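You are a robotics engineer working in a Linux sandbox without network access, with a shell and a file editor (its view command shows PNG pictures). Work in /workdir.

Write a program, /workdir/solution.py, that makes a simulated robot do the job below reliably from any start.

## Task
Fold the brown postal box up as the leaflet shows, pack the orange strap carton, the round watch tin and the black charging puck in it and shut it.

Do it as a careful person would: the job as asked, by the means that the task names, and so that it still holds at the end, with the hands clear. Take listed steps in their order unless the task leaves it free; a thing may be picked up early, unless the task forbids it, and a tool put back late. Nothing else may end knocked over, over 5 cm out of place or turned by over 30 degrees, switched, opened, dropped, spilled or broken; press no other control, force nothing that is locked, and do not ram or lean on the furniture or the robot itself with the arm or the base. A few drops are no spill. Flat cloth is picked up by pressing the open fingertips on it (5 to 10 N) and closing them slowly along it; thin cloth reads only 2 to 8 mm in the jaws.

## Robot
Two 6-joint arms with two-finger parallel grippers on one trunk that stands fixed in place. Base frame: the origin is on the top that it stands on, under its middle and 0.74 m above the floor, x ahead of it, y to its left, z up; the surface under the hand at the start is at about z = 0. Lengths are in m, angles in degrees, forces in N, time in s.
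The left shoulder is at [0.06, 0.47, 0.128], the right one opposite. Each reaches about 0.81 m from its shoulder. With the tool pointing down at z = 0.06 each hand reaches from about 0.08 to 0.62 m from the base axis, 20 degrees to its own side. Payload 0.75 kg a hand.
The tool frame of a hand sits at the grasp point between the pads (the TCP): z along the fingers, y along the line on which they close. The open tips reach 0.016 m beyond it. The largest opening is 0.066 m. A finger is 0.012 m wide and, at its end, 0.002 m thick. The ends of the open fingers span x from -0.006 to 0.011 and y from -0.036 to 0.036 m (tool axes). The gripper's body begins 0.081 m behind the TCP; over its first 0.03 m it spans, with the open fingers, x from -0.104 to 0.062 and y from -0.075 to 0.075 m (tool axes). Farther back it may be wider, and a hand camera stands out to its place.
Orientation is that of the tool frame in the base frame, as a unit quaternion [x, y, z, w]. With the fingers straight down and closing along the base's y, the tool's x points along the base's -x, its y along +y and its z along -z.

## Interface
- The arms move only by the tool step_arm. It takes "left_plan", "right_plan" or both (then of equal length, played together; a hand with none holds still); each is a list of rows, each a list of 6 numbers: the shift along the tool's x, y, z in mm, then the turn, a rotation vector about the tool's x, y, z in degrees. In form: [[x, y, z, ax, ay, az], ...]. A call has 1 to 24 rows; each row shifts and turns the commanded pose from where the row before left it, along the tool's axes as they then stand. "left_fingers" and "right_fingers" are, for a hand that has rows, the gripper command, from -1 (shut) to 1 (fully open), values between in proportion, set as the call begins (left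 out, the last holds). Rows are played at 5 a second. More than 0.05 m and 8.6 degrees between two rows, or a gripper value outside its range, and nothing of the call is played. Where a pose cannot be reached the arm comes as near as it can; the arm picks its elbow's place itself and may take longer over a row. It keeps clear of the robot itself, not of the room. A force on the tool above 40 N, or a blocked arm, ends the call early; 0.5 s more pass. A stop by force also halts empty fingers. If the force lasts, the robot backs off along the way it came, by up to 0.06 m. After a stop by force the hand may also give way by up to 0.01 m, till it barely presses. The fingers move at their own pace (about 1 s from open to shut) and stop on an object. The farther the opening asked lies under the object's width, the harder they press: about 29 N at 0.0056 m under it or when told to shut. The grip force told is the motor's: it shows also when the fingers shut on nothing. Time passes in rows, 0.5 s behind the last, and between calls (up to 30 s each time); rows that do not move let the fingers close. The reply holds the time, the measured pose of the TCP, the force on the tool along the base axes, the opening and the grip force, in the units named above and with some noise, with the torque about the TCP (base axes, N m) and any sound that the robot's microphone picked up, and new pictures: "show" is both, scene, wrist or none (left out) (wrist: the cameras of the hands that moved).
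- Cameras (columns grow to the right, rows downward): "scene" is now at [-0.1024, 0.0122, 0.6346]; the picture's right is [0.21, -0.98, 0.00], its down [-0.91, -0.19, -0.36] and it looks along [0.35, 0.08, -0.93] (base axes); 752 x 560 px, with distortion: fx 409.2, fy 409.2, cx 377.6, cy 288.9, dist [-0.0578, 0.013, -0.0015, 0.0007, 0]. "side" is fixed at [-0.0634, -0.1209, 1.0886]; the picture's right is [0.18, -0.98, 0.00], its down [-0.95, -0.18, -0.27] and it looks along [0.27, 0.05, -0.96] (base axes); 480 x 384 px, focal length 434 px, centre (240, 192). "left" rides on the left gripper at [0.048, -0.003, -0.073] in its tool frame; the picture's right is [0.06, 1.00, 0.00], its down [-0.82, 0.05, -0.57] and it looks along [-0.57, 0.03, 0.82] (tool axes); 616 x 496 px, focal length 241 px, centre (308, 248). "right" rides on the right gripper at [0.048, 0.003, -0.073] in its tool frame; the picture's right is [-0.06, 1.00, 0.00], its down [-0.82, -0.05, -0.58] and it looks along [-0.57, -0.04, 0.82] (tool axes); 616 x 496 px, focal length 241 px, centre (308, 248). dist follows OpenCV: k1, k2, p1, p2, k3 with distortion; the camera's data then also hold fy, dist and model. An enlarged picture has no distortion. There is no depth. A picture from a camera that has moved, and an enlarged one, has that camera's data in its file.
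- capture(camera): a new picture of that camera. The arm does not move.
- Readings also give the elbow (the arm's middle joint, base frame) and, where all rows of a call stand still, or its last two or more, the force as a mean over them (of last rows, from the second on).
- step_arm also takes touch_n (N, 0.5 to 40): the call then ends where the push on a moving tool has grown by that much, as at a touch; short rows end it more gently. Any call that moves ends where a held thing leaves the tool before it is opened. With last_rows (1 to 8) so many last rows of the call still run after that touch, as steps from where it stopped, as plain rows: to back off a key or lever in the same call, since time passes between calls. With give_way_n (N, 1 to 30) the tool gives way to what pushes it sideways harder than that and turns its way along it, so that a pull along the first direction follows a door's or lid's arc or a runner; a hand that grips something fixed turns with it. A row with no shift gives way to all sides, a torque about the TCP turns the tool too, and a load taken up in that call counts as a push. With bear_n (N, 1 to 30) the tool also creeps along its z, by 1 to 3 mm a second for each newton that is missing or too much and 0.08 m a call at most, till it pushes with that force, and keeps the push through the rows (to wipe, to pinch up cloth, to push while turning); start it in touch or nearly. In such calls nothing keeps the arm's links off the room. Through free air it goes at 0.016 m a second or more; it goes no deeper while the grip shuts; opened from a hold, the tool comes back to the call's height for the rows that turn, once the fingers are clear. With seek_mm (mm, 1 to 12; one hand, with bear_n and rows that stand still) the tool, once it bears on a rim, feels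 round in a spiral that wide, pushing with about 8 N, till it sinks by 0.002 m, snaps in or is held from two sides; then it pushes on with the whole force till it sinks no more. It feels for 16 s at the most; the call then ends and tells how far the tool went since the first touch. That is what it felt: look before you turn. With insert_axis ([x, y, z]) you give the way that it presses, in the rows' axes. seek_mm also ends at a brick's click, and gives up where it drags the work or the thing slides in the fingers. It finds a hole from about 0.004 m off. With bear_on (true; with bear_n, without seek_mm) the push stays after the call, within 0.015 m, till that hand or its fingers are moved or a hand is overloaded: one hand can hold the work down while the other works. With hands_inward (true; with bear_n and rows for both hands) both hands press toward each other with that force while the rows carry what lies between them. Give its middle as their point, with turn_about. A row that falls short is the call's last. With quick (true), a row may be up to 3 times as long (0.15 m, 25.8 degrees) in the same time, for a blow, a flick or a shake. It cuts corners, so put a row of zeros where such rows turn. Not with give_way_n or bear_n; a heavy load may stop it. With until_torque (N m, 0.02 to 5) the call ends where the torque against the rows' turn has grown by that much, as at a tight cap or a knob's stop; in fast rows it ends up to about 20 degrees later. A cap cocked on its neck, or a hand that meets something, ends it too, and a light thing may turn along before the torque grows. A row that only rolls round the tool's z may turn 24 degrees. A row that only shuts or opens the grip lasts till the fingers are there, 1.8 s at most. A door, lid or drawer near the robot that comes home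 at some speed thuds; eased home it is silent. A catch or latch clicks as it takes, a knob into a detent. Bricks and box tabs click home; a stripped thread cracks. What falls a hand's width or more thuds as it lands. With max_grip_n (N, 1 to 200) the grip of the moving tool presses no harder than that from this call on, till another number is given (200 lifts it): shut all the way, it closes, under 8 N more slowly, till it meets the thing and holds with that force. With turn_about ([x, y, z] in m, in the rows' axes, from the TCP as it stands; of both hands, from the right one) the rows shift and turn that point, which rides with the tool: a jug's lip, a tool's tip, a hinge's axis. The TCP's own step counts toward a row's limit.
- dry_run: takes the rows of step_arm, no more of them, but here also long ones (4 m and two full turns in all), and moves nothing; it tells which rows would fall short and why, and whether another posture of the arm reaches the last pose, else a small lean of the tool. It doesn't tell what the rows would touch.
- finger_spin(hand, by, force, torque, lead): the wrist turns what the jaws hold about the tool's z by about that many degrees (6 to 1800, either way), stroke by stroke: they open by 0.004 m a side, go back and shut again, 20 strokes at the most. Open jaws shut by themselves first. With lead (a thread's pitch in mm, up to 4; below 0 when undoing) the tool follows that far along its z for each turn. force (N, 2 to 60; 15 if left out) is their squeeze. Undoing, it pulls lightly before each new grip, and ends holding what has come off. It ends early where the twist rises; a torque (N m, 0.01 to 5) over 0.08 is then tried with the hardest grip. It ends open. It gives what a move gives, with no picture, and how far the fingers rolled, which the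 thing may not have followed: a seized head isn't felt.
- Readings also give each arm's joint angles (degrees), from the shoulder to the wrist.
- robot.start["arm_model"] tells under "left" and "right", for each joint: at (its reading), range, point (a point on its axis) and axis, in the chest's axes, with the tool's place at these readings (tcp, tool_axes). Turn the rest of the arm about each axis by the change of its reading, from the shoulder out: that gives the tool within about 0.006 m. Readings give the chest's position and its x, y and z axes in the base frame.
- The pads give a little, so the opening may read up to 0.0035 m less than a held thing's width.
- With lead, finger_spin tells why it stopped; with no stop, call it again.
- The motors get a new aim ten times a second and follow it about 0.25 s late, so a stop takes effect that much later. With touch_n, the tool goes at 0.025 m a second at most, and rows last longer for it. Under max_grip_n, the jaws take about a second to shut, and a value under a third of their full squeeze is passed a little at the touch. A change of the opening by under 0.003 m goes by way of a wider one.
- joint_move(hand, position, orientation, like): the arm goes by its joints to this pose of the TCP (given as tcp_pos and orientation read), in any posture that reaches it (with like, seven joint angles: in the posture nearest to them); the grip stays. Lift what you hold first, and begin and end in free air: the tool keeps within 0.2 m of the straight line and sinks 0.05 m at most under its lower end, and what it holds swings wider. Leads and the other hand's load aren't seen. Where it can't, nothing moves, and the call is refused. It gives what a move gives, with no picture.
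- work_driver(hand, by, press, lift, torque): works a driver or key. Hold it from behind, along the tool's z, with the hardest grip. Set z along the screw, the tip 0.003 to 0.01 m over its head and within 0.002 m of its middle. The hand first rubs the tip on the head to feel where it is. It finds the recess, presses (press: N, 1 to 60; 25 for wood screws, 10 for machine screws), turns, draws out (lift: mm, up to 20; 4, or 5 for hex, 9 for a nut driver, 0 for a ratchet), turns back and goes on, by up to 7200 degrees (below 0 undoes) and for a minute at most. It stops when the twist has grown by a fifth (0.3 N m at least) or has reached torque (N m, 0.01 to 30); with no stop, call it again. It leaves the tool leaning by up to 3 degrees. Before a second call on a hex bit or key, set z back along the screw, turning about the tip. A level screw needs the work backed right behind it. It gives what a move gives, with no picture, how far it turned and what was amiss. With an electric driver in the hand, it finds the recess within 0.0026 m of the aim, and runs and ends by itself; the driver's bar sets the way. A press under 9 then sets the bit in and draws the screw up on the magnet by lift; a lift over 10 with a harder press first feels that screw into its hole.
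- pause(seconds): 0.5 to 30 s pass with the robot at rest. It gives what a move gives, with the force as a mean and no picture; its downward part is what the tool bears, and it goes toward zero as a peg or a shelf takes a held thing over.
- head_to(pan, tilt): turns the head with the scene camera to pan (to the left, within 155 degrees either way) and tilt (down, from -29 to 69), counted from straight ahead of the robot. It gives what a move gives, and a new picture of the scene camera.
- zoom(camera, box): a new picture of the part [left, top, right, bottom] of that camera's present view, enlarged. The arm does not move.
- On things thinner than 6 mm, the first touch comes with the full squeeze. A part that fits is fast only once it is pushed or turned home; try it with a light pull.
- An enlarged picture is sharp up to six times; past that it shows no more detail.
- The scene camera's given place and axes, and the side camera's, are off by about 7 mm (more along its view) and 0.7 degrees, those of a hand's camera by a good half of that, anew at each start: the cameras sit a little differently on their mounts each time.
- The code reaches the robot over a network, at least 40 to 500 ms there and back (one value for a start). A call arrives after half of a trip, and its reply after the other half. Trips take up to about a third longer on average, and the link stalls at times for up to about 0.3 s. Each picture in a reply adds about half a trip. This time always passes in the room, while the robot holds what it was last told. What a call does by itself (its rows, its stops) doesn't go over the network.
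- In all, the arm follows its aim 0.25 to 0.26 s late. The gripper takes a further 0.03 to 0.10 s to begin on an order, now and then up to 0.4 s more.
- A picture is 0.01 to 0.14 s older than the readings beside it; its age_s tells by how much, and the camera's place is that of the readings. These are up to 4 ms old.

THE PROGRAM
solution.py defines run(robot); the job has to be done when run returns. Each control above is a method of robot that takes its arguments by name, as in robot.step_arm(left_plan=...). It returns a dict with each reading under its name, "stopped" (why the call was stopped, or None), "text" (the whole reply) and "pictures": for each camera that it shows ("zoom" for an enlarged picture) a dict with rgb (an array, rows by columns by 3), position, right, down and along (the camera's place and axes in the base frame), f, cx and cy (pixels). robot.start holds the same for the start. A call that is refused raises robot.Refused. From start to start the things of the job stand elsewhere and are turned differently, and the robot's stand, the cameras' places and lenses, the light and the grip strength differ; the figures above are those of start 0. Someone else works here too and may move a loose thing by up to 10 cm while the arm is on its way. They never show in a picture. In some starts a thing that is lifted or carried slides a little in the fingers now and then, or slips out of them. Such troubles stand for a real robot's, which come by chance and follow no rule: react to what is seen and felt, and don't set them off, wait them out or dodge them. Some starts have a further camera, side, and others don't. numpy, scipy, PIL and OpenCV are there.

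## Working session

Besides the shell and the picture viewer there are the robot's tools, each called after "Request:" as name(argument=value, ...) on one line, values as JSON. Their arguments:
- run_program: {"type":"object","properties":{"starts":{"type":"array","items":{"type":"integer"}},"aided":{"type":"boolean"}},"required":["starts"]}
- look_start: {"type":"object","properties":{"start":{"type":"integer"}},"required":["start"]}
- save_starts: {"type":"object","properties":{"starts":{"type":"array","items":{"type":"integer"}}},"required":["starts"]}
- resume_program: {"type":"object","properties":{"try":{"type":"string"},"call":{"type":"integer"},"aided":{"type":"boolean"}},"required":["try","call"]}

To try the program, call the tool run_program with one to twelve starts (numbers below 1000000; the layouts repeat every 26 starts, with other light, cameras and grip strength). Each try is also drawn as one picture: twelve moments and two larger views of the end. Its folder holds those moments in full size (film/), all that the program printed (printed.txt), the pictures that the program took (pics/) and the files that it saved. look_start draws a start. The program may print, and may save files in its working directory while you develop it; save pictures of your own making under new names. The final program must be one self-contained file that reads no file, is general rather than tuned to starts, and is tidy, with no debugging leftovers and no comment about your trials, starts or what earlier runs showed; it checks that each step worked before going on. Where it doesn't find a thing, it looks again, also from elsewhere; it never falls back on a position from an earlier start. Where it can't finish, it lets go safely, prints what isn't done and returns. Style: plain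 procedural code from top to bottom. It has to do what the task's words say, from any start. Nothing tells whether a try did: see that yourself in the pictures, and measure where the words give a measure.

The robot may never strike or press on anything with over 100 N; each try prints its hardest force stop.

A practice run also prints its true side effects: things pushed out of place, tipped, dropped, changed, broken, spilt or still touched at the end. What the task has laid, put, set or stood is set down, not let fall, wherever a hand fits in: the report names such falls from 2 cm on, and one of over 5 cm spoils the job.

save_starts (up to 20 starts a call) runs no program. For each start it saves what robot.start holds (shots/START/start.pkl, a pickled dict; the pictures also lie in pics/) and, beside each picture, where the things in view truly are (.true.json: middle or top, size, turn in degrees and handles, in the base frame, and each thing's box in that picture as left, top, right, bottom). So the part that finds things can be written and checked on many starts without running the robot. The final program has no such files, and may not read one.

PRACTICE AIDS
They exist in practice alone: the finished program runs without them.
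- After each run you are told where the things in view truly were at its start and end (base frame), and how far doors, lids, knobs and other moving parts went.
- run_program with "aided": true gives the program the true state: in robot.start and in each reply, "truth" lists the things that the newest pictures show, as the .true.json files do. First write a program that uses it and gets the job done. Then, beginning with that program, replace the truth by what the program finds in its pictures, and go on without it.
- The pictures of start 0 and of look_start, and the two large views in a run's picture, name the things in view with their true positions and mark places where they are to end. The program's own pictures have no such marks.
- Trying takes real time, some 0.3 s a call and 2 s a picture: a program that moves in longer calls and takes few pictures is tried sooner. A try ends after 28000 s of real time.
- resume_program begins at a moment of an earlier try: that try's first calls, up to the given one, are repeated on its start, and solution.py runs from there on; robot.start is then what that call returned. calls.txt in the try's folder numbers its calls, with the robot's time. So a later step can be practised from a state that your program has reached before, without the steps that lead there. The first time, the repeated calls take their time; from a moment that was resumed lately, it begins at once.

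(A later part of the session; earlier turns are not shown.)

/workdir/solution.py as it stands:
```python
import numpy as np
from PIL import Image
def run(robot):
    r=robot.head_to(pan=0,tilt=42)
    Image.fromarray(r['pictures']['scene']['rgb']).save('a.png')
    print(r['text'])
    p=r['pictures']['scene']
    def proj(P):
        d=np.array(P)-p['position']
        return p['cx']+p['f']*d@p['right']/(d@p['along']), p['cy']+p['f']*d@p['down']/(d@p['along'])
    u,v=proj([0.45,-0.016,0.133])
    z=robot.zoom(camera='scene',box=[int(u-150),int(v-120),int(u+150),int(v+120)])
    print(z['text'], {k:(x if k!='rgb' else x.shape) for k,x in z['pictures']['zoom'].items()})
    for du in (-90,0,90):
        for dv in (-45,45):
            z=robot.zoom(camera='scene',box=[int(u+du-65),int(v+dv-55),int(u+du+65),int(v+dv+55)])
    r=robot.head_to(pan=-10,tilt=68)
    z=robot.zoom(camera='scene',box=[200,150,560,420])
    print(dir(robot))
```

View /workdir/v/leaf1.jpg

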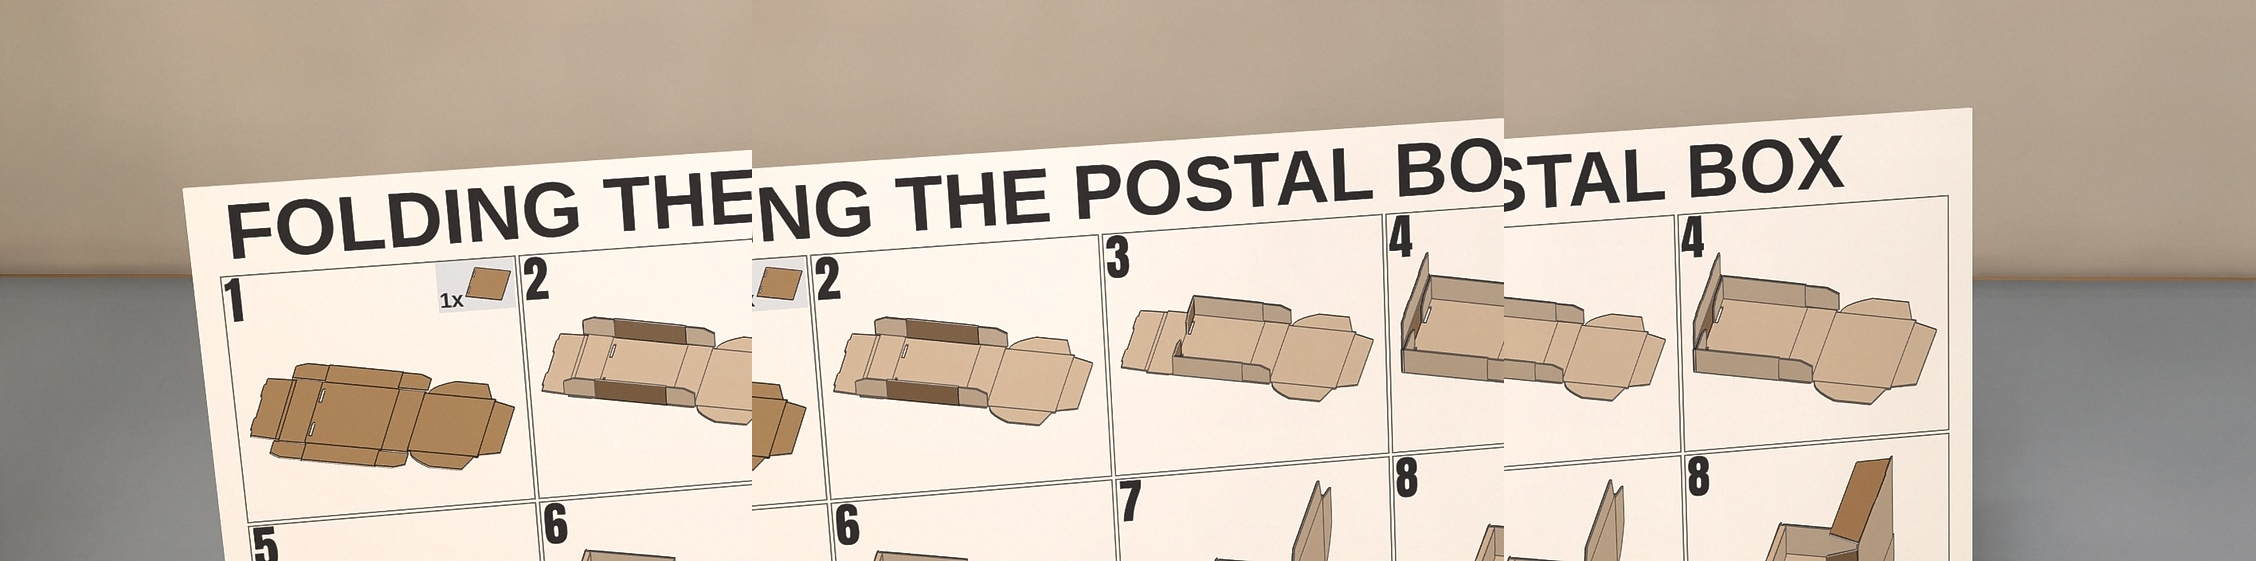

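View /workdir/v/leaf2.jpg

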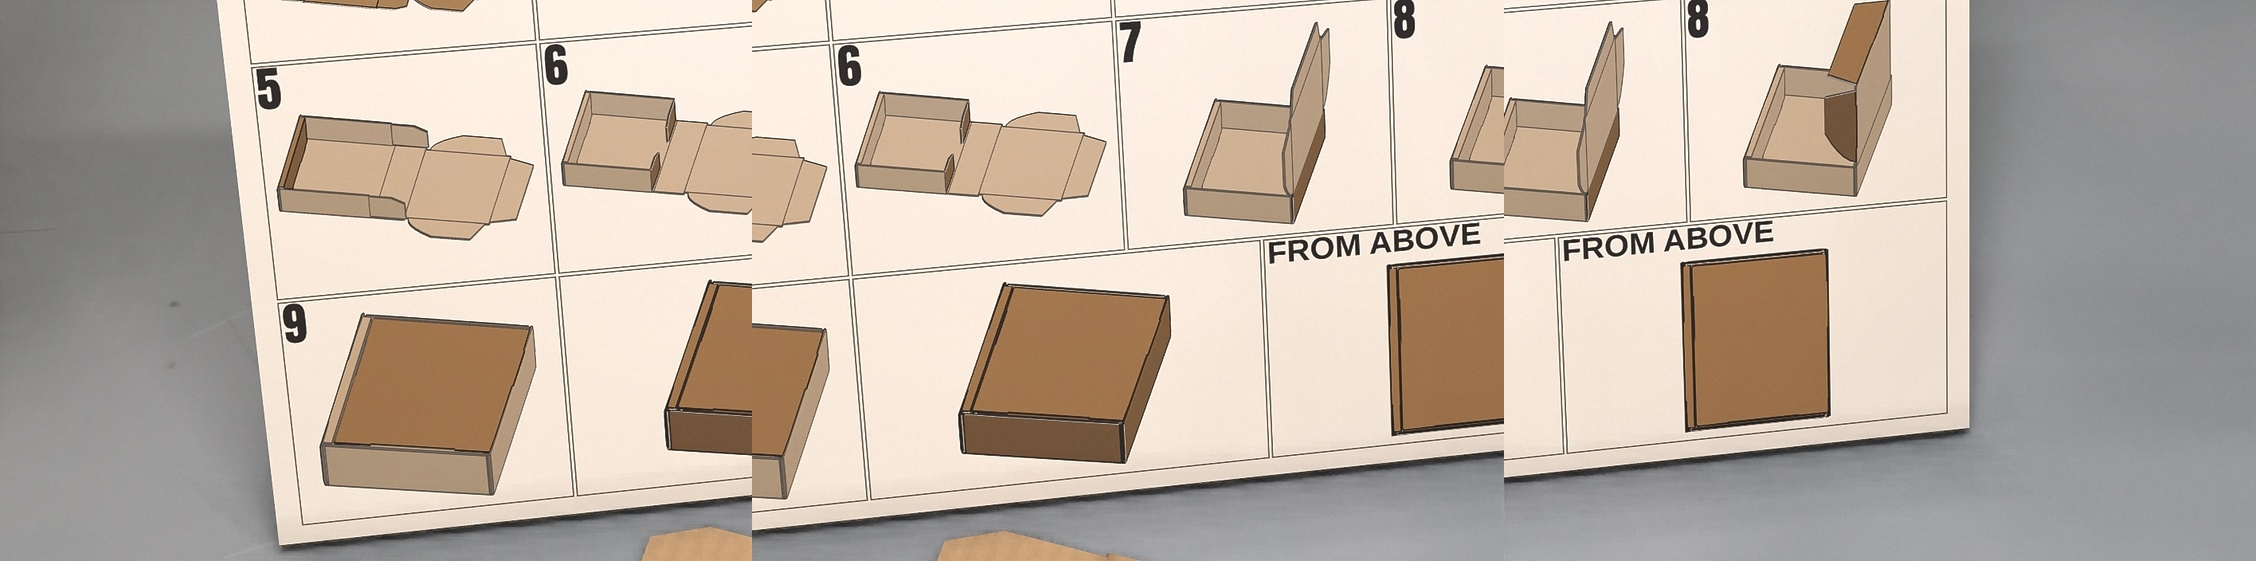

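View /workdir/runs/003_start0/pics/010_zoom.png

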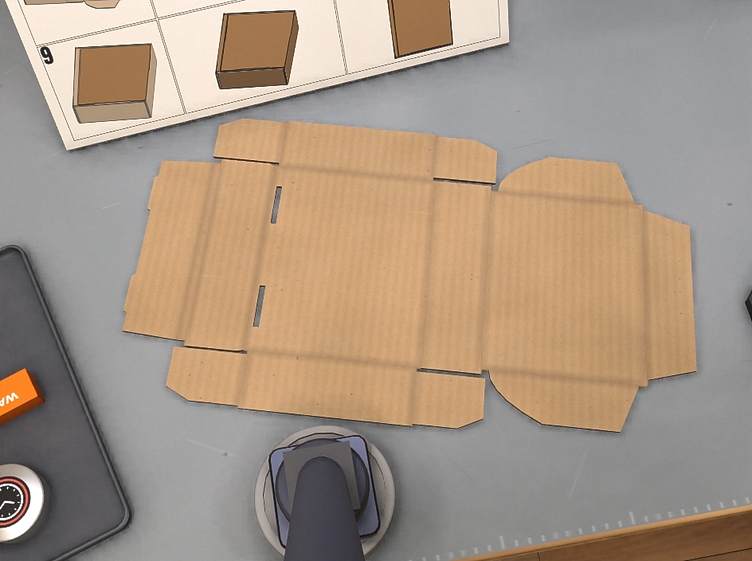

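View /workdir/runs/003_start0/film.png

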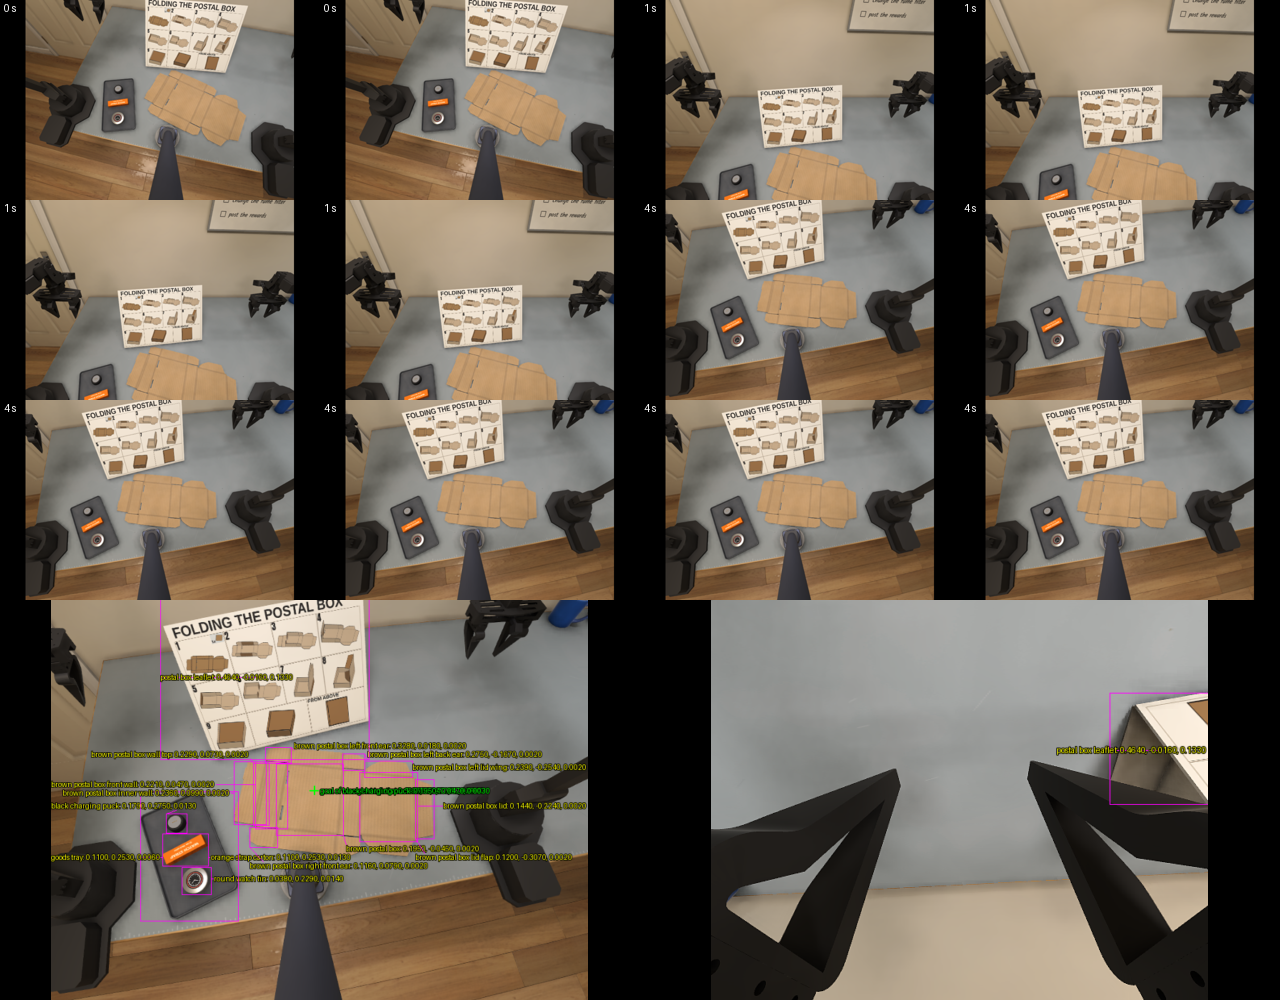

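```bash
cd /workdir; cat > dev/geom.py <<'EOF'
import json,numpy as np,glob,collections
acc=collections.defaultdict(list)
for i in range(26):
    d={}
    for c in ['scene','side','left','right']:
        for x in json.load(open(f'shots/{i}/pics/000_{c}.true.json'))['things']: d[x['name']]=x
    b=d['brown postal box']; c=np.array(b['centre'])
    # refine yaw
    p1=np.array(d['brown postal box inner wall']['centre']) if 'brown postal box inner wall' in d else None
    yaw=np.radians(b['yaw'])
    if p1 is not None and 'brown postal box lid flap' in d:
        v=p1-np.array(d['brown postal box lid flap']['centre']); yaw=np.arctan2(v[1],v[0])+np.pi/2
    R=np.array([[np.cos(yaw),-np.sin(yaw),0],[np.sin(yaw),np.cos(yaw),0],[0,0,1]])
    c[2]=0
    for n,x in d.items():
        if 'brown' not in n: continue
        for k in ['centre','pivot','top']:
            if k in x: acc[n,k].append(R.T@(np.array(x[k])-c))
        if 'handles' in x: acc[n,'handle'].append(R.T@(np.array(x['handles'][0])-c))
        if 'axis' in x: acc[n,'axis'].append(R.T@np.array(x['axis'])/1000)
    l=d.get('postal box leaflet')
    print(i,b['centre'],round(np.degrees(yaw),1),l and (l['centre'],l['yaw']),[n for n in d if 'postal box' not in n and n not in ['goods tray','orange strap carton','round watch tin','black charging puck']])
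for k in sorted(acc): print(k,len(acc[k]),np.round(np.mean(acc[k],0)*1000,1),np.round(np.std(acc[k],0)*1000,1))
EOF
python3 dev/geom.py
```

```text
0 [0.195, -0.045, 0.002] 164.1 ([0.464, -0.016, 0.133], -83.0) []
1 [0.219, -0.103, 0.002] -178.0 ([0.465, 0.042, 0.133], -90.0) []
2 [0.17, 0.017, 0.002] 182.3 ([0.415, -0.057, 0.133], -84.0) []
3 [0.176, -0.099, 0.002] -176.0 ([0.416, -0.119, 0.133], -92.0) []
4 [0.179, -0.023, 0.002] 172.4 ([0.437, -0.087, 0.133], -93.0) []
5 [0.157, -0.07, 0.002] -170.0 ([0.442, -0.115, 0.133], -75.0) []
6 [0.168, 0.054, 0.002] 2.0 None []
7 [0.182, -0.056, 0.002] 172.0 ([0.442, -0.12, 0.133], -84.0) []
8 [0.214, -0.1, 0.002] -165.0 None []
9 [0.167, -0.087, 0.002] -170.0 ([0.479, -0.045, 0.133], -74.0) []
10 [0.17, -0.081, 0.002] 174.0 ([0.408, -0.066, 0.133], -90.0) []
11 [0.205, -0.108, 0.002] 176.7 None []
12 [0.156, -0.047, 0.002] 176.5 ([0.426, 0.008, 0.133], -86.0) []
13 [0.183, -0.071, 0.002] 157.0 None []
14 [0.169, -0.034, 0.002] 198.5 None []
15 [0.177, -0.102, 0.002] 146.0 ([0.483, -0.093, 0.133], -99.0) []
16 [0.211, -0.019, 0.002] 165.0 ([0.471, -0.005, 0.133], -100.0) []
17 [0.164, -0.075, 0.002] 172.0 ([0.442, -0.124, 0.133], -95.0) []
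18 [0.157, -0.11, 0.002] -170.0 ([0.464, -0.079, 0.133], -106.0) []
19 [0.159, -0.068, 0.002] 167.0 ([0.492, 0.017, 0.133], -91.0) []
20 [0.187, -0.013, 0.002] 180.8 ([0.434, -0.097, 0.133], -100.0) []
21 [0.207, -0.096, 0.002] -177.0 ([0.461, -0.103, 0.133], -93.0) []
22 [0.169, -0.034, 0.002] 171.7 None []
23 [0.201, -0.112, 0.002] 190.5 ([0.441, -0.057, 0.133], -82.0) []
24 [0.202, -0.09, 0.002] 168.0 ([0.474, -0.091, 0.133], -85.0) []
25 [0.166, -0.02, 0.002] -165.0 ([0.486, 0.041, 0.133], -92.0) []
('brown postal box', 'centre') 26 [0. 0. 2.] [0. 0. 0.]
('brown postal box back wall', 'axis') 18 [1. 0. 0.] [0. 0. 0.]
('brown postal box back wall', 'centre') 18 [-0.2 95.6  2. ] [0.6 0.4 0. ]
('brown postal box back wall', 'pivot') 18 [-0.2 71.4  2. ] [0.5 0.4 0. ]
('brown postal box front wall', 'axis') 13 [-1. -0.  0.] [0. 0. 0.]
('brown postal box front wall', 'centre') 13 [  0.3 -95.8   2. ] [0.5 0.4 0. ]
('brown postal box front wall', 'pivot') 13 [  0.3 -71.6   2. ] [0.5 0.3 0. ]
('brown postal box inner wall', 'axis') 18 [-1. -0.  0.] [0. 0. 0.]
('brown postal box inner wall', 'centre') 18 [   0.2 -150.2    2. ] [0.6 0.4 0. ]
('brown postal box inner wall', 'handle') 18 [   0.2 -165.7    2. ] [0.6 0.4 0. ]
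('brown postal box inner wall', 'pivot') 18 [   0.3 -126.5    2. ] [0.6 0.4 0. ]
('brown postal box inside', 'top') 26 [-0.1  1.6  3. ] [0.5 0.4 0. ]
('brown postal box left back ear', 'axis') 24 [1. 0. 0.] [0. 0. 0.]
('brown postal box left back ear', 'centre') 24 [-110.6   95.     2. ] [0.5 0.4 0. ]
('brown postal box left back ear', 'handle') 24 [-101.   115.5    2. ] [0.6 0.4 0. ]
('brown postal box left back ear', 'pivot') 24 [-111.4   67.9    2. ] [0.5 0.6 0. ]
('brown postal box left front ear', 'axis') 14 [-1. -0.  0.] [0. 0. 0.]
('brown postal box left front ear', 'centre') 14 [-110.2  -97.6    2. ] [0.7 0.5 0. ]
('brown postal box left front ear', 'handle') 14 [-100.6 -120.6    2. ] [0.7 0.4 0. ]
('brown postal box left front ear', 'pivot') 14 [-111.1  -68.5    2. ] [0.4 0.5 0. ]
('brown postal box left lid wing', 'axis') 18 [-0.  1.  0.] [0. 0. 0.]
('brown postal box left lid wing', 'centre') 18 [-100.2  189.     2. ] [0.9 0.5 0. ]
('brown postal box left lid wing', 'handle') 18 [-114.2  200.     2. ] [1.1 0.6 0. ]
('brown postal box left lid wing', 'pivot') 18 [-82.1 186.1   2. ] [0.9 0.4 0. ]
('brown postal box left side', 'axis') 17 [-0.  1.  0.] [0. 0. 0.]
('brown postal box left side', 'centre') 17 [-110.7   -0.3    2. ] [0.5 0.5 0. ]
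('brown postal box left side', 'pivot') 17 [-86.5  -0.3   2. ] [0.4 0.4 0. ]
('brown postal box lid', 'axis') 19 [1. 0. 0.] [0. 0. 0.]
('brown postal box lid', 'centre') 19 [ -0.2 186.2   2. ] [0.8 0.4 0. ]
('brown postal box lid', 'pivot') 19 [-1.000e-01  1.195e+02  2.000e+00] [0.6 0.4 0. ]
('brown postal box lid flap', 'axis') 18 [1. 0. 0.] [0. 0. 0.]
('brown postal box lid flap', 'centre') 18 [-2.000e-01  2.721e+02  2.000e+00] [1.1 0.4 0. ]
('brown postal box lid flap', 'handle') 18 [ -0.4 284.4   2. ] [1.3 0.4 0. ]
('brown postal box lid flap', 'pivot') 18 [ -0.3 252.6   2. ] [1.  0.4 0. ]
('brown postal box right back ear', 'axis') 5 [1. 0. 0.] [0. 0. 0.]
('brown postal box right back ear', 'centre') 5 [110.1  95.5   2. ] [0.4 0.7 0. ]
('brown postal box right back ear', 'handle') 5 [105.7 115.9   2. ] [0.3 0.4 0. ]
('brown postal box right back ear', 'pivot') 5 [111.   68.6   2. ] [0.4 0.6 0. ]
('brown postal box right front ear', 'axis') 10 [-1. -0.  0.] [0. 0. 0.]
('brown postal box right front ear', 'centre') 10 [110.7 -97.2   2. ] [0.8 0.7 0. ]
('brown postal box right front ear', 'handle') 10 [ 106.6 -120.     2. ] [0.9 0.6 0. ]
('brown postal box right front ear', 'pivot') 10 [111.4 -67.9   2. ] [0.3 0.6 0. ]
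('brown postal box right lid wing', 'axis') 9 [ 0. -1.  0.] [0. 0. 0.]
('brown postal box right lid wing', 'centre') 9 [ 99.7 189.2   2. ] [0.8 0.4 0. ]
('brown postal box right lid wing', 'handle') 9 [113.5 200.4   2. ] [0.5 0.7 0. ]
('brown postal box right lid wing', 'pivot') 9 [ 81.4 186.3   2. ] [0.5 0.5 0. ]
('brown postal box right side', 'axis') 7 [ 0. -1.  0.] [0. 0. 0.]
('brown postal box right side', 'centre') 7 [110.9   0.5   2. ] [0.3 0.7 0. ]
('brown postal box right side', 'pivot') 7 [86.6  0.6  2. ] [0.4 0.5 0. ]
('brown postal box wall top', 'axis') 16 [-1. -0.  0.] [0. 0. 0.]
('brown postal box wall top', 'centre') 16 [   0.4 -123.1    2. ] [0.6 0.3 0. ]
('brown postal box wall top', 'pivot') 16 [   0.3 -119.7    2. ] [0.7 0.4 0. ]
```

```bash
cd /workdir; cat > dev/lib0.py <<'EOF'
import numpy as np, pickle, time
from scipy.spatial.transform import Rotation as Rot
np.set_printoptions(precision=4, suppress=True, linewidth=170)
def unit(v):
    v=np.asarray(v,float); return v/np.linalg.norm(v)
def rot(axis,deg): return Rot.from_rotvec(unit(axis)*np.radians(deg)).as_matrix()
def pose(p,R):
    T=np.eye(4); T[:3,:3]=R; T[:3,3]=p; return T
def read_pose(r,h): return pose(r[h+'_tcp_pos'],Rot.from_quat(r[h+'_orientation']).as_matrix())
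def tool_R(az,tilt,roll=0):
    """fingers lean by tilt from straight down toward azimuth az"""
    return rot([0,0,1],az)@rot([0,1,0],180-tilt)@rot([0,0,1],roll)
class W: pass
def init(robot):
    W.robot=robot; W.r=robot.start; W.cmd={h:read_pose(robot.start,h) for h in ('left','right')}; W.log=[]
def rows_to(h,T,n):
    A=W.cmd[h]; rv=Rot.from_matrix(A[:3,:3].T@T[:3,:3]).as_rotvec()
    rows=[];P=A
    for i in range(1,n+1):
        Q=pose(A[:3,3]+(T[:3,3]-A[:3,3])*i/n,A[:3,:3]@Rot.from_rotvec(rv*i/n).as_matrix())
        rows.append([*(P[:3,:3].T@(Q[:3,3]-P[:3,3])*1000),*np.degrees(rv/n)]);P=Q
    return [[float(x) for x in r] for r in rows]
def nrows(h,T,step=0.025,turn=7):
    A=W.cmd[h]
    return int(max(1,np.ceil(np.linalg.norm(A[:3,3]-T[:3,3])/step),np.ceil(np.degrees(Rot.from_matrix(A[:3,:3].T@T[:3,:3]).magnitude())/turn)))
def go(step=0.025,still=0,tag='',quiet=False,**kw):
    tg={h:kw.pop(h) for h in ('left','right') if h in kw}
    n=max(nrows(h,T,step) for h,T in tg.items())
    plans={h:rows_to(h,T,n)+[[0.]*6]*still for h,T in tg.items()}
    n+=still
    show=kw.pop('show',None)
    for i in range(0,n,24):
        k=dict(kw)
        if show and i+24>=n: k['show']=show
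        r=W.robot.step_arm(**{h+'_plan':p[i:i+24] for h,p in plans.items()},**k)
        if r['stopped']: break
    W.cmd.update(tg); W.r=r
    W.log.append(dict(tag=tag,cmd=dict(W.cmd),r={k:v for k,v in r.items() if k!='pictures'}))
    if not quiet:
      for h in tg:
        M=read_pose(r,h)
        print(tag,h,'t',r['time'],'cmd',W.cmd[h][:3,3],'err',np.round((M[:3,3]-W.cmd[h][:3,3])*1000,1),np.round(np.degrees(Rot.from_matrix(M[:3,:3]@W.cmd[h][:3,:3].T).as_rotvec()),1),'F',r[h+'_wrist_force'],r['stopped'] or '')
    return r
EOF
cat dev/lib0.py > solution.py; cat >> solution.py <<'EOF'
def run(robot):
    init(robot)
    t0=time.time()
    robot.head_to(pan=0,tilt=68)
    R=tool_R(-75,30)
    go(left=pose([0.2,0.1,0.2],R),right=pose([0.2,-0.25,0.2],tool_R(60,20)),show='both',tag='a')
    go(left=pose([0.2,0.1,0.2],R),tag='same',still=3)
    go(left=pose([0.2,0.0,0.1],R),tag='b',left_fingers=-1,show='both')
    go(left=pose([0.2,0.0,0.1],R),tag='same',still=3)
    for d in ([0.002,0,0],[0.004,0,0],[0.006,0,0],[0.01,0,0],[0.006,0,0],[0,0,0],[0,0.002,0],[0,0.004,0],[0,0.008,0],[0,0.004,0],[0,0,0],[0,0,0.002],[0,0,0.004],[0,0,0.008],[0,0,0.004],[0,0,0]):
        go(left=pose(np.array([0.2,0.0,0.1])+d,R),tag='small')
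    go(left=pose([0.2,-0.03,0.04],R),tag='c')
    for z in np.arange(0.034,-0.012,-0.003):
        r=go(left=pose([0.2,-0.03,z],R),tag='down',still=2)
    print(r['text'])
    r=robot.capture(camera='scene'); print(r.keys()); 
    print([ (t['name'],t.get('now')) for t in r['truth']] if isinstance(r['truth'],list) else r['truth'])
    go(left=pose([0.2,-0.03,0.05],R),tag='up')
    r=go(left=pose([0.2,-0.03,0.0],R),tag='touch',touch_n=3)
    print(r['text'])
    W.cmd['left']=read_pose(r,'left')
    go(left=W.cmd['left'],still=3,tag='hold')
    go(left=pose(W.cmd['left'][:3,3]+[0,0,0.05],W.cmd['left'][:3,:3]),tag='up')
    print(time.time()-t0)
EOF
```

```text
(no output)
```

Request:
run_program(starts=[0], aided=true)

```text
start 0: the program ran to its end; ended at 47 s after 43 calls; force stops 0; side effects: none; picture: runs/004_start0/film.png
truly, at the start (base frame, m): brown postal box middle [0.195, -0.045, 0.002], turned 164.0 degrees; orange strap carton middle [0.11, 0.253, 0.013], turned 111.0 degrees; brown postal box inside top [0.195, -0.047, 0.003], turned 164.0 degrees; round watch tin middle [0.038, 0.229, 0.014], turned 108.0 degrees; black charging puck middle [0.179, 0.275, 0.013], turned 108.0 degrees; brown postal box left lid wing middle [0.239, -0.254, 0.002], turned to 0.0 degrees (shut 90.0, open 0.0); goods tray middle [0.11, 0.253, 0.006], turned 108.0 degrees; brown postal box lid flap middle [0.12, -0.307, 0.002], turned to 0.0 degrees (shut 90.0, open 0.0); brown postal box left back ear middle [0.275, -0.167, 0.002], turned to 0.0 degrees (shut 90.0, open 0.0); brown postal box inner wall middle [0.236, 0.099, 0.002], turned to 0.0 degrees (shut 90.0, open 0.0); brown postal box lid middle [0.144, -0.224, 0.002], turned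 to 0.0 degrees (shut 90.0, open 0.0); brown postal box wall top middle [0.229, 0.073, 0.002], turned to -0.0 degrees (shut 90.0, open 0.0); brown postal box front wall middle [0.221, 0.047, 0.002], turned to -0.0 degrees (shut 90.0, open 0.0); brown postal box left front ear middle [0.328, 0.018, 0.002], turned to -0.0 degrees (shut 90.0, open 0.0); brown postal box right front ear middle [0.116, 0.079, 0.002], turned to -0.0 degrees (shut 90.0, open 0.0); postal box leaflet middle [0.464, -0.016, 0.133], turned -83.0 degrees
truly, at the end (base frame, m): brown postal box middle [0.196, -0.048, 0.002], turned 165.0 degrees; orange strap carton middle [0.11, 0.253, 0.013], turned 111.0 degrees; brown postal box inside top [0.195, -0.05, 0.003], turned 165.0 degrees; round watch tin middle [0.038, 0.229, 0.014], turned 108.0 degrees; black charging puck middle [0.179, 0.275, 0.013], turned 108.0 degrees; brown postal box front wall middle [0.221, 0.044, 0.002], turned to 0.0 degrees (shut 90.0, open 0.0); brown postal box wall top middle [0.229, 0.071, 0.002], turned to -0.0 degrees (shut 90.0, open 0.0); brown postal box left side middle [0.302, -0.078, 0.002], turned to 0.1 degrees (shut 90.0, open 0.0); brown postal box right side middle [0.089, -0.019, 0.002], turned to 0.1 degrees (shut 90.0, open 0.0); brown postal box inner wall middle [0.236, 0.097, 0.002], turned to -0.0 degrees (shut 90.0, open 0.0); brown postal box back wall middle [0.17, -0.14, 0.002], turned to 0.0 degrees (shut 90.0, open 0.0); brown postal box left front ear middle [0.328, 0.016, 0.002], turned to 0.0 degrees (shut 90.0, open 0.0); brown postal box right front ear middle [0.115, 0.075, 0.002], turned to 0.1 degrees (shut 90.0, open 0.0); brown postal box left back ear middle [0.277, -0.169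, 0.002], turned to 0.1 degrees (shut 90.0, open 0.0); brown postal box right back ear middle [0.064, -0.11, 0.002], turned to 0.2 degrees (shut 90.0, open 0.0); brown postal box left lid wing middle [0.242, -0.257, 0.002], turned to 0.0 degrees (shut 90.0, open 0.0)
truly, parts that move: brown postal box left lid wing turns from 90 (shut) to 0 (open) degrees: 0 at the start, 0 to 0 on the way, 0 at the end; brown postal box lid flap turns from 90 (shut) to 0 (open) degrees: 0 at the start, 0 to 0 on the way, 0 at the end; brown postal box left back ear turns from 90 (shut) to 0 (open) degrees: 0 at the start, 0 to 0.1 on the way, 0.1 at the end; brown postal box inner wall turns from 90 (shut) to 0 (open) degrees: 0 at the start, 0 to 0 on the way, -0 at the end; brown postal box lid turns from 90 (shut) to 0 (open) degrees: 0 at the start, 0 to 0 on the way, 0 at the end; brown postal box wall top turns from 90 (shut) to 0 (open) degrees: -0 at the start, -0 to -0 on the way, -0 at the end; brown postal box front wall turns from 90 (shut) to 0 (open) degrees: -0 at the start, -0 to -0 on the way, 0 at the end; brown postal box left front ear turns from 90 (shut) to 0 (open) degrees: -0 at the start, -0 to -0 on the way, 0 at the end
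s: [57.5, -31.3, 0.0, 127.1, -0.3, 64.7, -2.7]
right_elbow: [0.0029, -0.5588, 0.4151]
left joints allow a turn about the tool's z of: [170.0, -170.0]
chest position: [0.0001, -0.0002, 0.1282]
chest axes: [[1.0, 0.0, 0.0002], [0.0, 1.0, 0.0], [-0.0002, 0.0, 1.0]]
head pan, tilt: [0.0, 68.0]
dict_keys(['stopped', 'text', 'taken', 'truth', 'pictures'])
[('brown postal box', None), ('orange strap carton', None), ('brown postal box inside', None), ('round watch tin', None), ('black charging puck', None), ('brown postal box front wall', 0.0), ('brown postal box wall top', -0.0), ('brown postal box left side', 0.0), ('brown postal box right side', 0.1), ('brown postal box back wall', 0.0), ('brown postal box inner wall', -0.0), ('brown postal box left front ear', 0.0), ('brown postal box right front ear', 0.1), ('brown postal box left back ear', 0.0), ('brown postal box right back ear', 0.1), ('brown postal box left lid wing', 0.0)]
up left t 43.3 cmd [ 0.2  -0.03  0.05] err [  2.1   7.7 -16.7] [ 2.2 -0.3  0.1] F [0.9, -0.3, -5.4] 
touch left t 44.8 cmd [ 0.2  -0.03  0.  ] err [ 4.2  2.9 34.7] [ 0.8 -0.9 -0. ] F [0.3, -3.0, -1.6] stopped in row 1 (left hand): the force on the tool changed by as much as was asked; the commanded pose now lies on the row's line, as far along as the tool got
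time: 44.8
left_tcp_pos: [0.2042, -0.0271, 0.0347]
left_orientation: [0.591, 0.766, -0.148, 0.207]
left_wrist_force: [0.3, -3.0, -1.6]
left_torque: [-0.07, -0.06, -0.07]
left_width: 0.0
left_finger_force: 23.0
left_joint angles: [74.0, 23.3, 0.0, 101.5, -0.9, 25.8, -0.6]
left_elbow: [0.1079, 0.303, 0.38]
right_tcp_pos: [0.2006, -0.2513, 0.1968]
right_orientation: [-0.495, 0.852, 0.076, 0.152]
right_wrist_force: [0.4, -0.3, 0.3]
right_torque: [-0.03, 0.0, -0.01]
right_width: 0.0659
right_finger_force: 0.1
right_joint angles: [57.5, -31.3, 0.0, 127.1, -0.3, 64.7, -2.7]
right_elbow: [0.0029, -0.5588, 0.4151]
left joints allow a turn about the tool's z of: [170.0, -170.0]
chest position: [0.0001, -0.0002, 0.1282]
chest axes: [[1.0, 0.0, 0.0], [0.0, 1.0, 0.0], [0.0, 0.0, 1.0]]
head pan, tilt: [0.0, 68.0]
stopped in row 1 (left hand): the force on the tool changed by as much as was asked; the commanded pose now lies on the row's line, as far along as the tool got
hold left t 46.2 cmd [ 0.2042 -0.0271  0.0347] err [-1.   0.2 -0.3] [0.1 0.4 0.2] F [1.2, -2.3, -1.6] 
up left t 47.2 cmd [ 0.2042 -0.0271  0.0847] err [ -2.4   2.1 -10.2] [1.1 0.8 0.1] F [0.1, -1.1, -4.7] 
46.302457332611084
```

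```bash
cd /workdir; head -60 runs/004_start0/printed.txt; python3 -c "
import cv2,numpy as np,glob
print(sorted(glob.glob('runs/004_start0/pics/*.png')))
a=[cv2.imread(f'runs/004_start0/pics/{n}.png') for n in ['002_scene','002_left','002_right','004_left']]
a=[cv2.resize(x,(752,560)) for x in a]
cv2.imwrite('v/a.jpg',np.vstack([np.hstack(a[:2]),np.hstack(a[2:])]))
"
```

```text
a left t 4.4 cmd [0.2 0.1 0.2] err [ 0.3  2.  -0.1] [ 0.7 -0.7  0.3] F [-1.1, 2.3, 1.7] 
a right t 4.4 cmd [ 0.2  -0.25  0.2 ] err [ 1.  -0.7 -1.5] [-0.9 -0.8  0.1] F [2.0, 1.1, 4.4] 
same left t 5.9 cmd [0.2 0.1 0.2] err [ 0.1  1.9 -0.2] [ 0.7 -0.6  0.2] F [-0.7, 0.9, 0.4] 
b left t 7.7 cmd [0.2 0.  0.1] err [ 1.2  6.7 -4.1] [ 1.2 -0.5 -0.2] F [-1.4, 8.0, -0.2] 
same left t 9.2 cmd [0.2 0.  0.1] err [ 1.6  6.2 -4.5] [ 1.2 -0.6 -0.2] F [-1.4, 6.9, 0.3] 
small left t 10.0 cmd [0.202 0.    0.1  ] err [-0.5  5.  -4.7] [ 1.1 -0.5 -0. ] F [-2.5, 7.3, -0.8] 
small left t 10.8 cmd [0.204 0.    0.1  ] err [-2.6  4.5 -4.9] [ 1.  -0.5 -0.2] F [-4.4, 6.3, -0.4] 
small left t 11.6 cmd [0.206 0.    0.1  ] err [-1.3  3.5 -4.6] [ 0.9 -0.5 -0.1] F [-3.1, 6.9, 0.0] 
small left t 12.3 cmd [0.21 0.   0.1 ] err [-2.   3.6 -4.2] [ 1.  -0.5 -0.2] F [-3.3, 6.0, 0.7] 
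small left t 13.1 cmd [0.206 0.    0.1  ] err [ 2.4  3.6 -4.2] [ 1.  -0.6 -0.2] F [-0.9, 4.6, 1.1] 
small left t 13.9 cmd [0.2 0.  0.1] err [ 3.4  1.6 -4.1] [ 0.9 -0.7 -0.1] F [1.9, -2.5, 1.2] 
small left t 14.7 cmd [0.2   0.002 0.1  ] err [ 3.   0.3 -4.8] [ 1.  -0.6 -0.1] F [2.5, -4.7, 1.1] 
small left t 15.5 cmd [0.2   0.004 0.1  ] err [ 2.3  1.  -8.1] [ 1.4 -0.5 -0.1] F [2.3, -9.0, -1.2] 
small left t 16.3 cmd [0.2   0.008 0.1  ] err [  0.6   0.5 -10. ] [ 1.5 -0.3 -0.1] F [2.3, -10.1, -1.4] 
small left t 17.1 cmd [0.2   0.004 0.1  ] err [  0.7   4.7 -10.1] [ 1.5 -0.3 -0.1] F [-1.2, 3.2, -2.4] 
small left t 17.8 cmd [0.2 0.  0.1] err [ 2.2  5.1 -5.5] [ 1.2 -0.6 -0.2] F [-1.5, 8.1, -1.0] 
small left t 18.6 cmd [0.2   0.    0.102] err [ 2.1  5.1 -6.8] [ 1.2 -0.6 -0.2] F [-1.7, 7.0, -0.9] 
small left t 19.4 cmd [0.2   0.    0.104] err [ 2.3  4.4 -7.1] [ 1.4 -0.6 -0.2] F [-1.5, 6.8, -2.1] 
small left t 20.2 cmd [0.2   0.    0.108] err [  2.2   5.2 -10.6] [ 1.7 -0.5 -0.1] F [-0.4, 4.3, -3.0] 
small left t 21.0 cmd [0.2   0.    0.104] err [ 2.7  3.3 -5.6] [ 1.2 -0.6 -0.2] F [0.2, 0.8, 0.5] 
small left t 21.8 cmd [0.2 0.  0.1] err [ 3.4  1.5 -0.6] [ 0.5 -0.8 -0.1] F [0.9, -0.6, 2.9] 
c left t 23.0 cmd [ 0.2  -0.03  0.04] err [ 4.6  6.3 -4.6] [ 1.3 -0.6  0. ] F [-1.0, 6.8, -0.1] 
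down left t 24.2 cmd [ 0.2   -0.03   0.034] err [ 4.9  3.9 -3.2] [ 0.9 -0.7 -0.1] F [-0.6, 4.6, 2.4] 
down left t 25.4 cmd [ 0.2   -0.03   0.031] err [ 5.   3.1 -2.4] [ 0.7 -0.7  0. ] F [-0.8, 4.6, 3.0] 
down left t 26.5 cmd [ 0.2   -0.03   0.028] err [ 5.1  2.2 -0.4] [ 0.6 -0.9  0.1] F [-0.3, 1.6, 2.7] 
down left t 27.8 cmd [ 0.2   -0.03   0.025] err [ 5.2  1.7 -0.3] [ 0.6 -0.9  0.1] F [1.6, 0.5, 3.0] 
down left t 28.9 cmd [ 0.2   -0.03   0.022] err [5.3 0.3 2.1] [ 0.  -1.   0.1] F [1.2, 0.5, 6.6] 
down left t 30.1 cmd [ 0.2   -0.03   0.019] err [ 5.5 -0.6  5.2] [-0.1 -1.   0.1] F [0.7, 2.0, 8.5] 
down left t 31.3 cmd [ 0.2   -0.03   0.016] err [ 5.9 -1.8  8.1] [-0.5 -1.2  0.1] F [0.8, 2.1, 11.7] 
down left t 32.5 cmd [ 0.2   -0.03   0.013] err [ 6.2 -2.4 10.9] [-0.9 -1.2  0. ] F [-1.9, 3.6, 12.8] 
down left t 33.7 cmd [ 0.2  -0.03  0.01] err [ 6.6 -4.  14.1] [-1.3 -1.4  0. ] F [-0.9, 6.2, 15.0] 
down left t 34.9 cmd [ 0.2   -0.03   0.007] err [ 7.  -5.1 16.9] [-1.6 -1.4  0. ] F [-2.7, 8.8, 17.6] 
down left t 36.1 cmd [ 0.2   -0.03   0.004] err [ 7.2 -6.2 19.9] [-2.  -1.5  0.1] F [-2.1, 9.6, 19.6] 
down left t 37.2 cmd [ 0.2   -0.03   0.001] err [ 7.7 -7.3 23.1] [-2.2 -1.5  0.1] F [-2.1, 11.2, 21.5] 
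down left t 38.4 cmd [ 0.2   -0.03  -0.002] err [ 8.2 -9.1 25.8] [-2.8 -1.8  0.2] F [-1.5, 9.3, 23.7] 
down left t 39.6 cmd [ 0.2   -0.03  -0.005] err [  8.6 -10.   28.9] [-3.2 -1.8  0.2] F [-2.6, 9.3, 25.5] 
down left t 40.8 cmd [ 0.2   -0.03  -0.008] err [  8.7 -10.8  32. ] [-3.5 -1.9  0.1] F [-3.2, 10.3, 27.9] 
down left t 42.0 cmd [ 0.2   -0.03  -0.011] err [  9. -12.  35.] [-3.9 -2.   0.2] F [-3.2, 10.8, 29.2] 
time: 42.0
left_tcp_pos: [0.209, -0.042, 0.024]
left_orientation: [0.582, 0.758, -0.173, 0.239]
left_wrist_force: [-3.2, 10.8, 29.2]
left_mean force: [-2.96, 9.7, 29.1]
left_torque: [0.37, 0.04, 0.06]
left_width: 0.0
left_finger_force: 23.0
left_joint angles: [73.9, 25.6, 0.0, 102.1, -0.7, 18.0, -0.6]
left_elbow: [0.111, 0.2941, 0.3731]
right_tcp_pos: [0.2006, -0.2513, 0.1968]
right_orientation: [-0.495, 0.852, 0.076, 0.152]
right_wrist_force: [0.4, 0.1, -0.3]
right_mean force: [0.15, 0.11, 0.54]
right_torque: [-0.05, 0.01, -0.04]
right_width: 0.0659
right_finger_force: 0.0
right_joint angles: [57.5, -31.3, 0.0, 127.1, -0.3, 64.7, -2.7]
right_elbow: [0.0029, -0.5588, 0.4151]
left joints allow a turn about the tool's z of: [170.0, -170.0]
chest position: [0.0001, -0.0002, 0.1282]
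chest axes: [[1.0, 0.0, 0.0002], [0.0, 1.0, 0.0], [-0.0002, 0.0, 1.0]]
['runs/004_start0/pics/000_left.png', 'runs/004_start0/pics/000_right.png', 'runs/004_start0/pics/000_scene.png', 'runs/004_start0/pics/000_side.png', 'runs/004_start0/pics/001_scene.png', 'runs/004_start0/pics/002_left.png', 'runs/004_start0/pics/002_right.png', 'runs/004_start0/pics/002_scene.png', 'runs/004_start0/pics/004_left.png', 'runs/004_start0/pics/004_scene.png', 'runs/004_start0/pics/045_scene.png']
```

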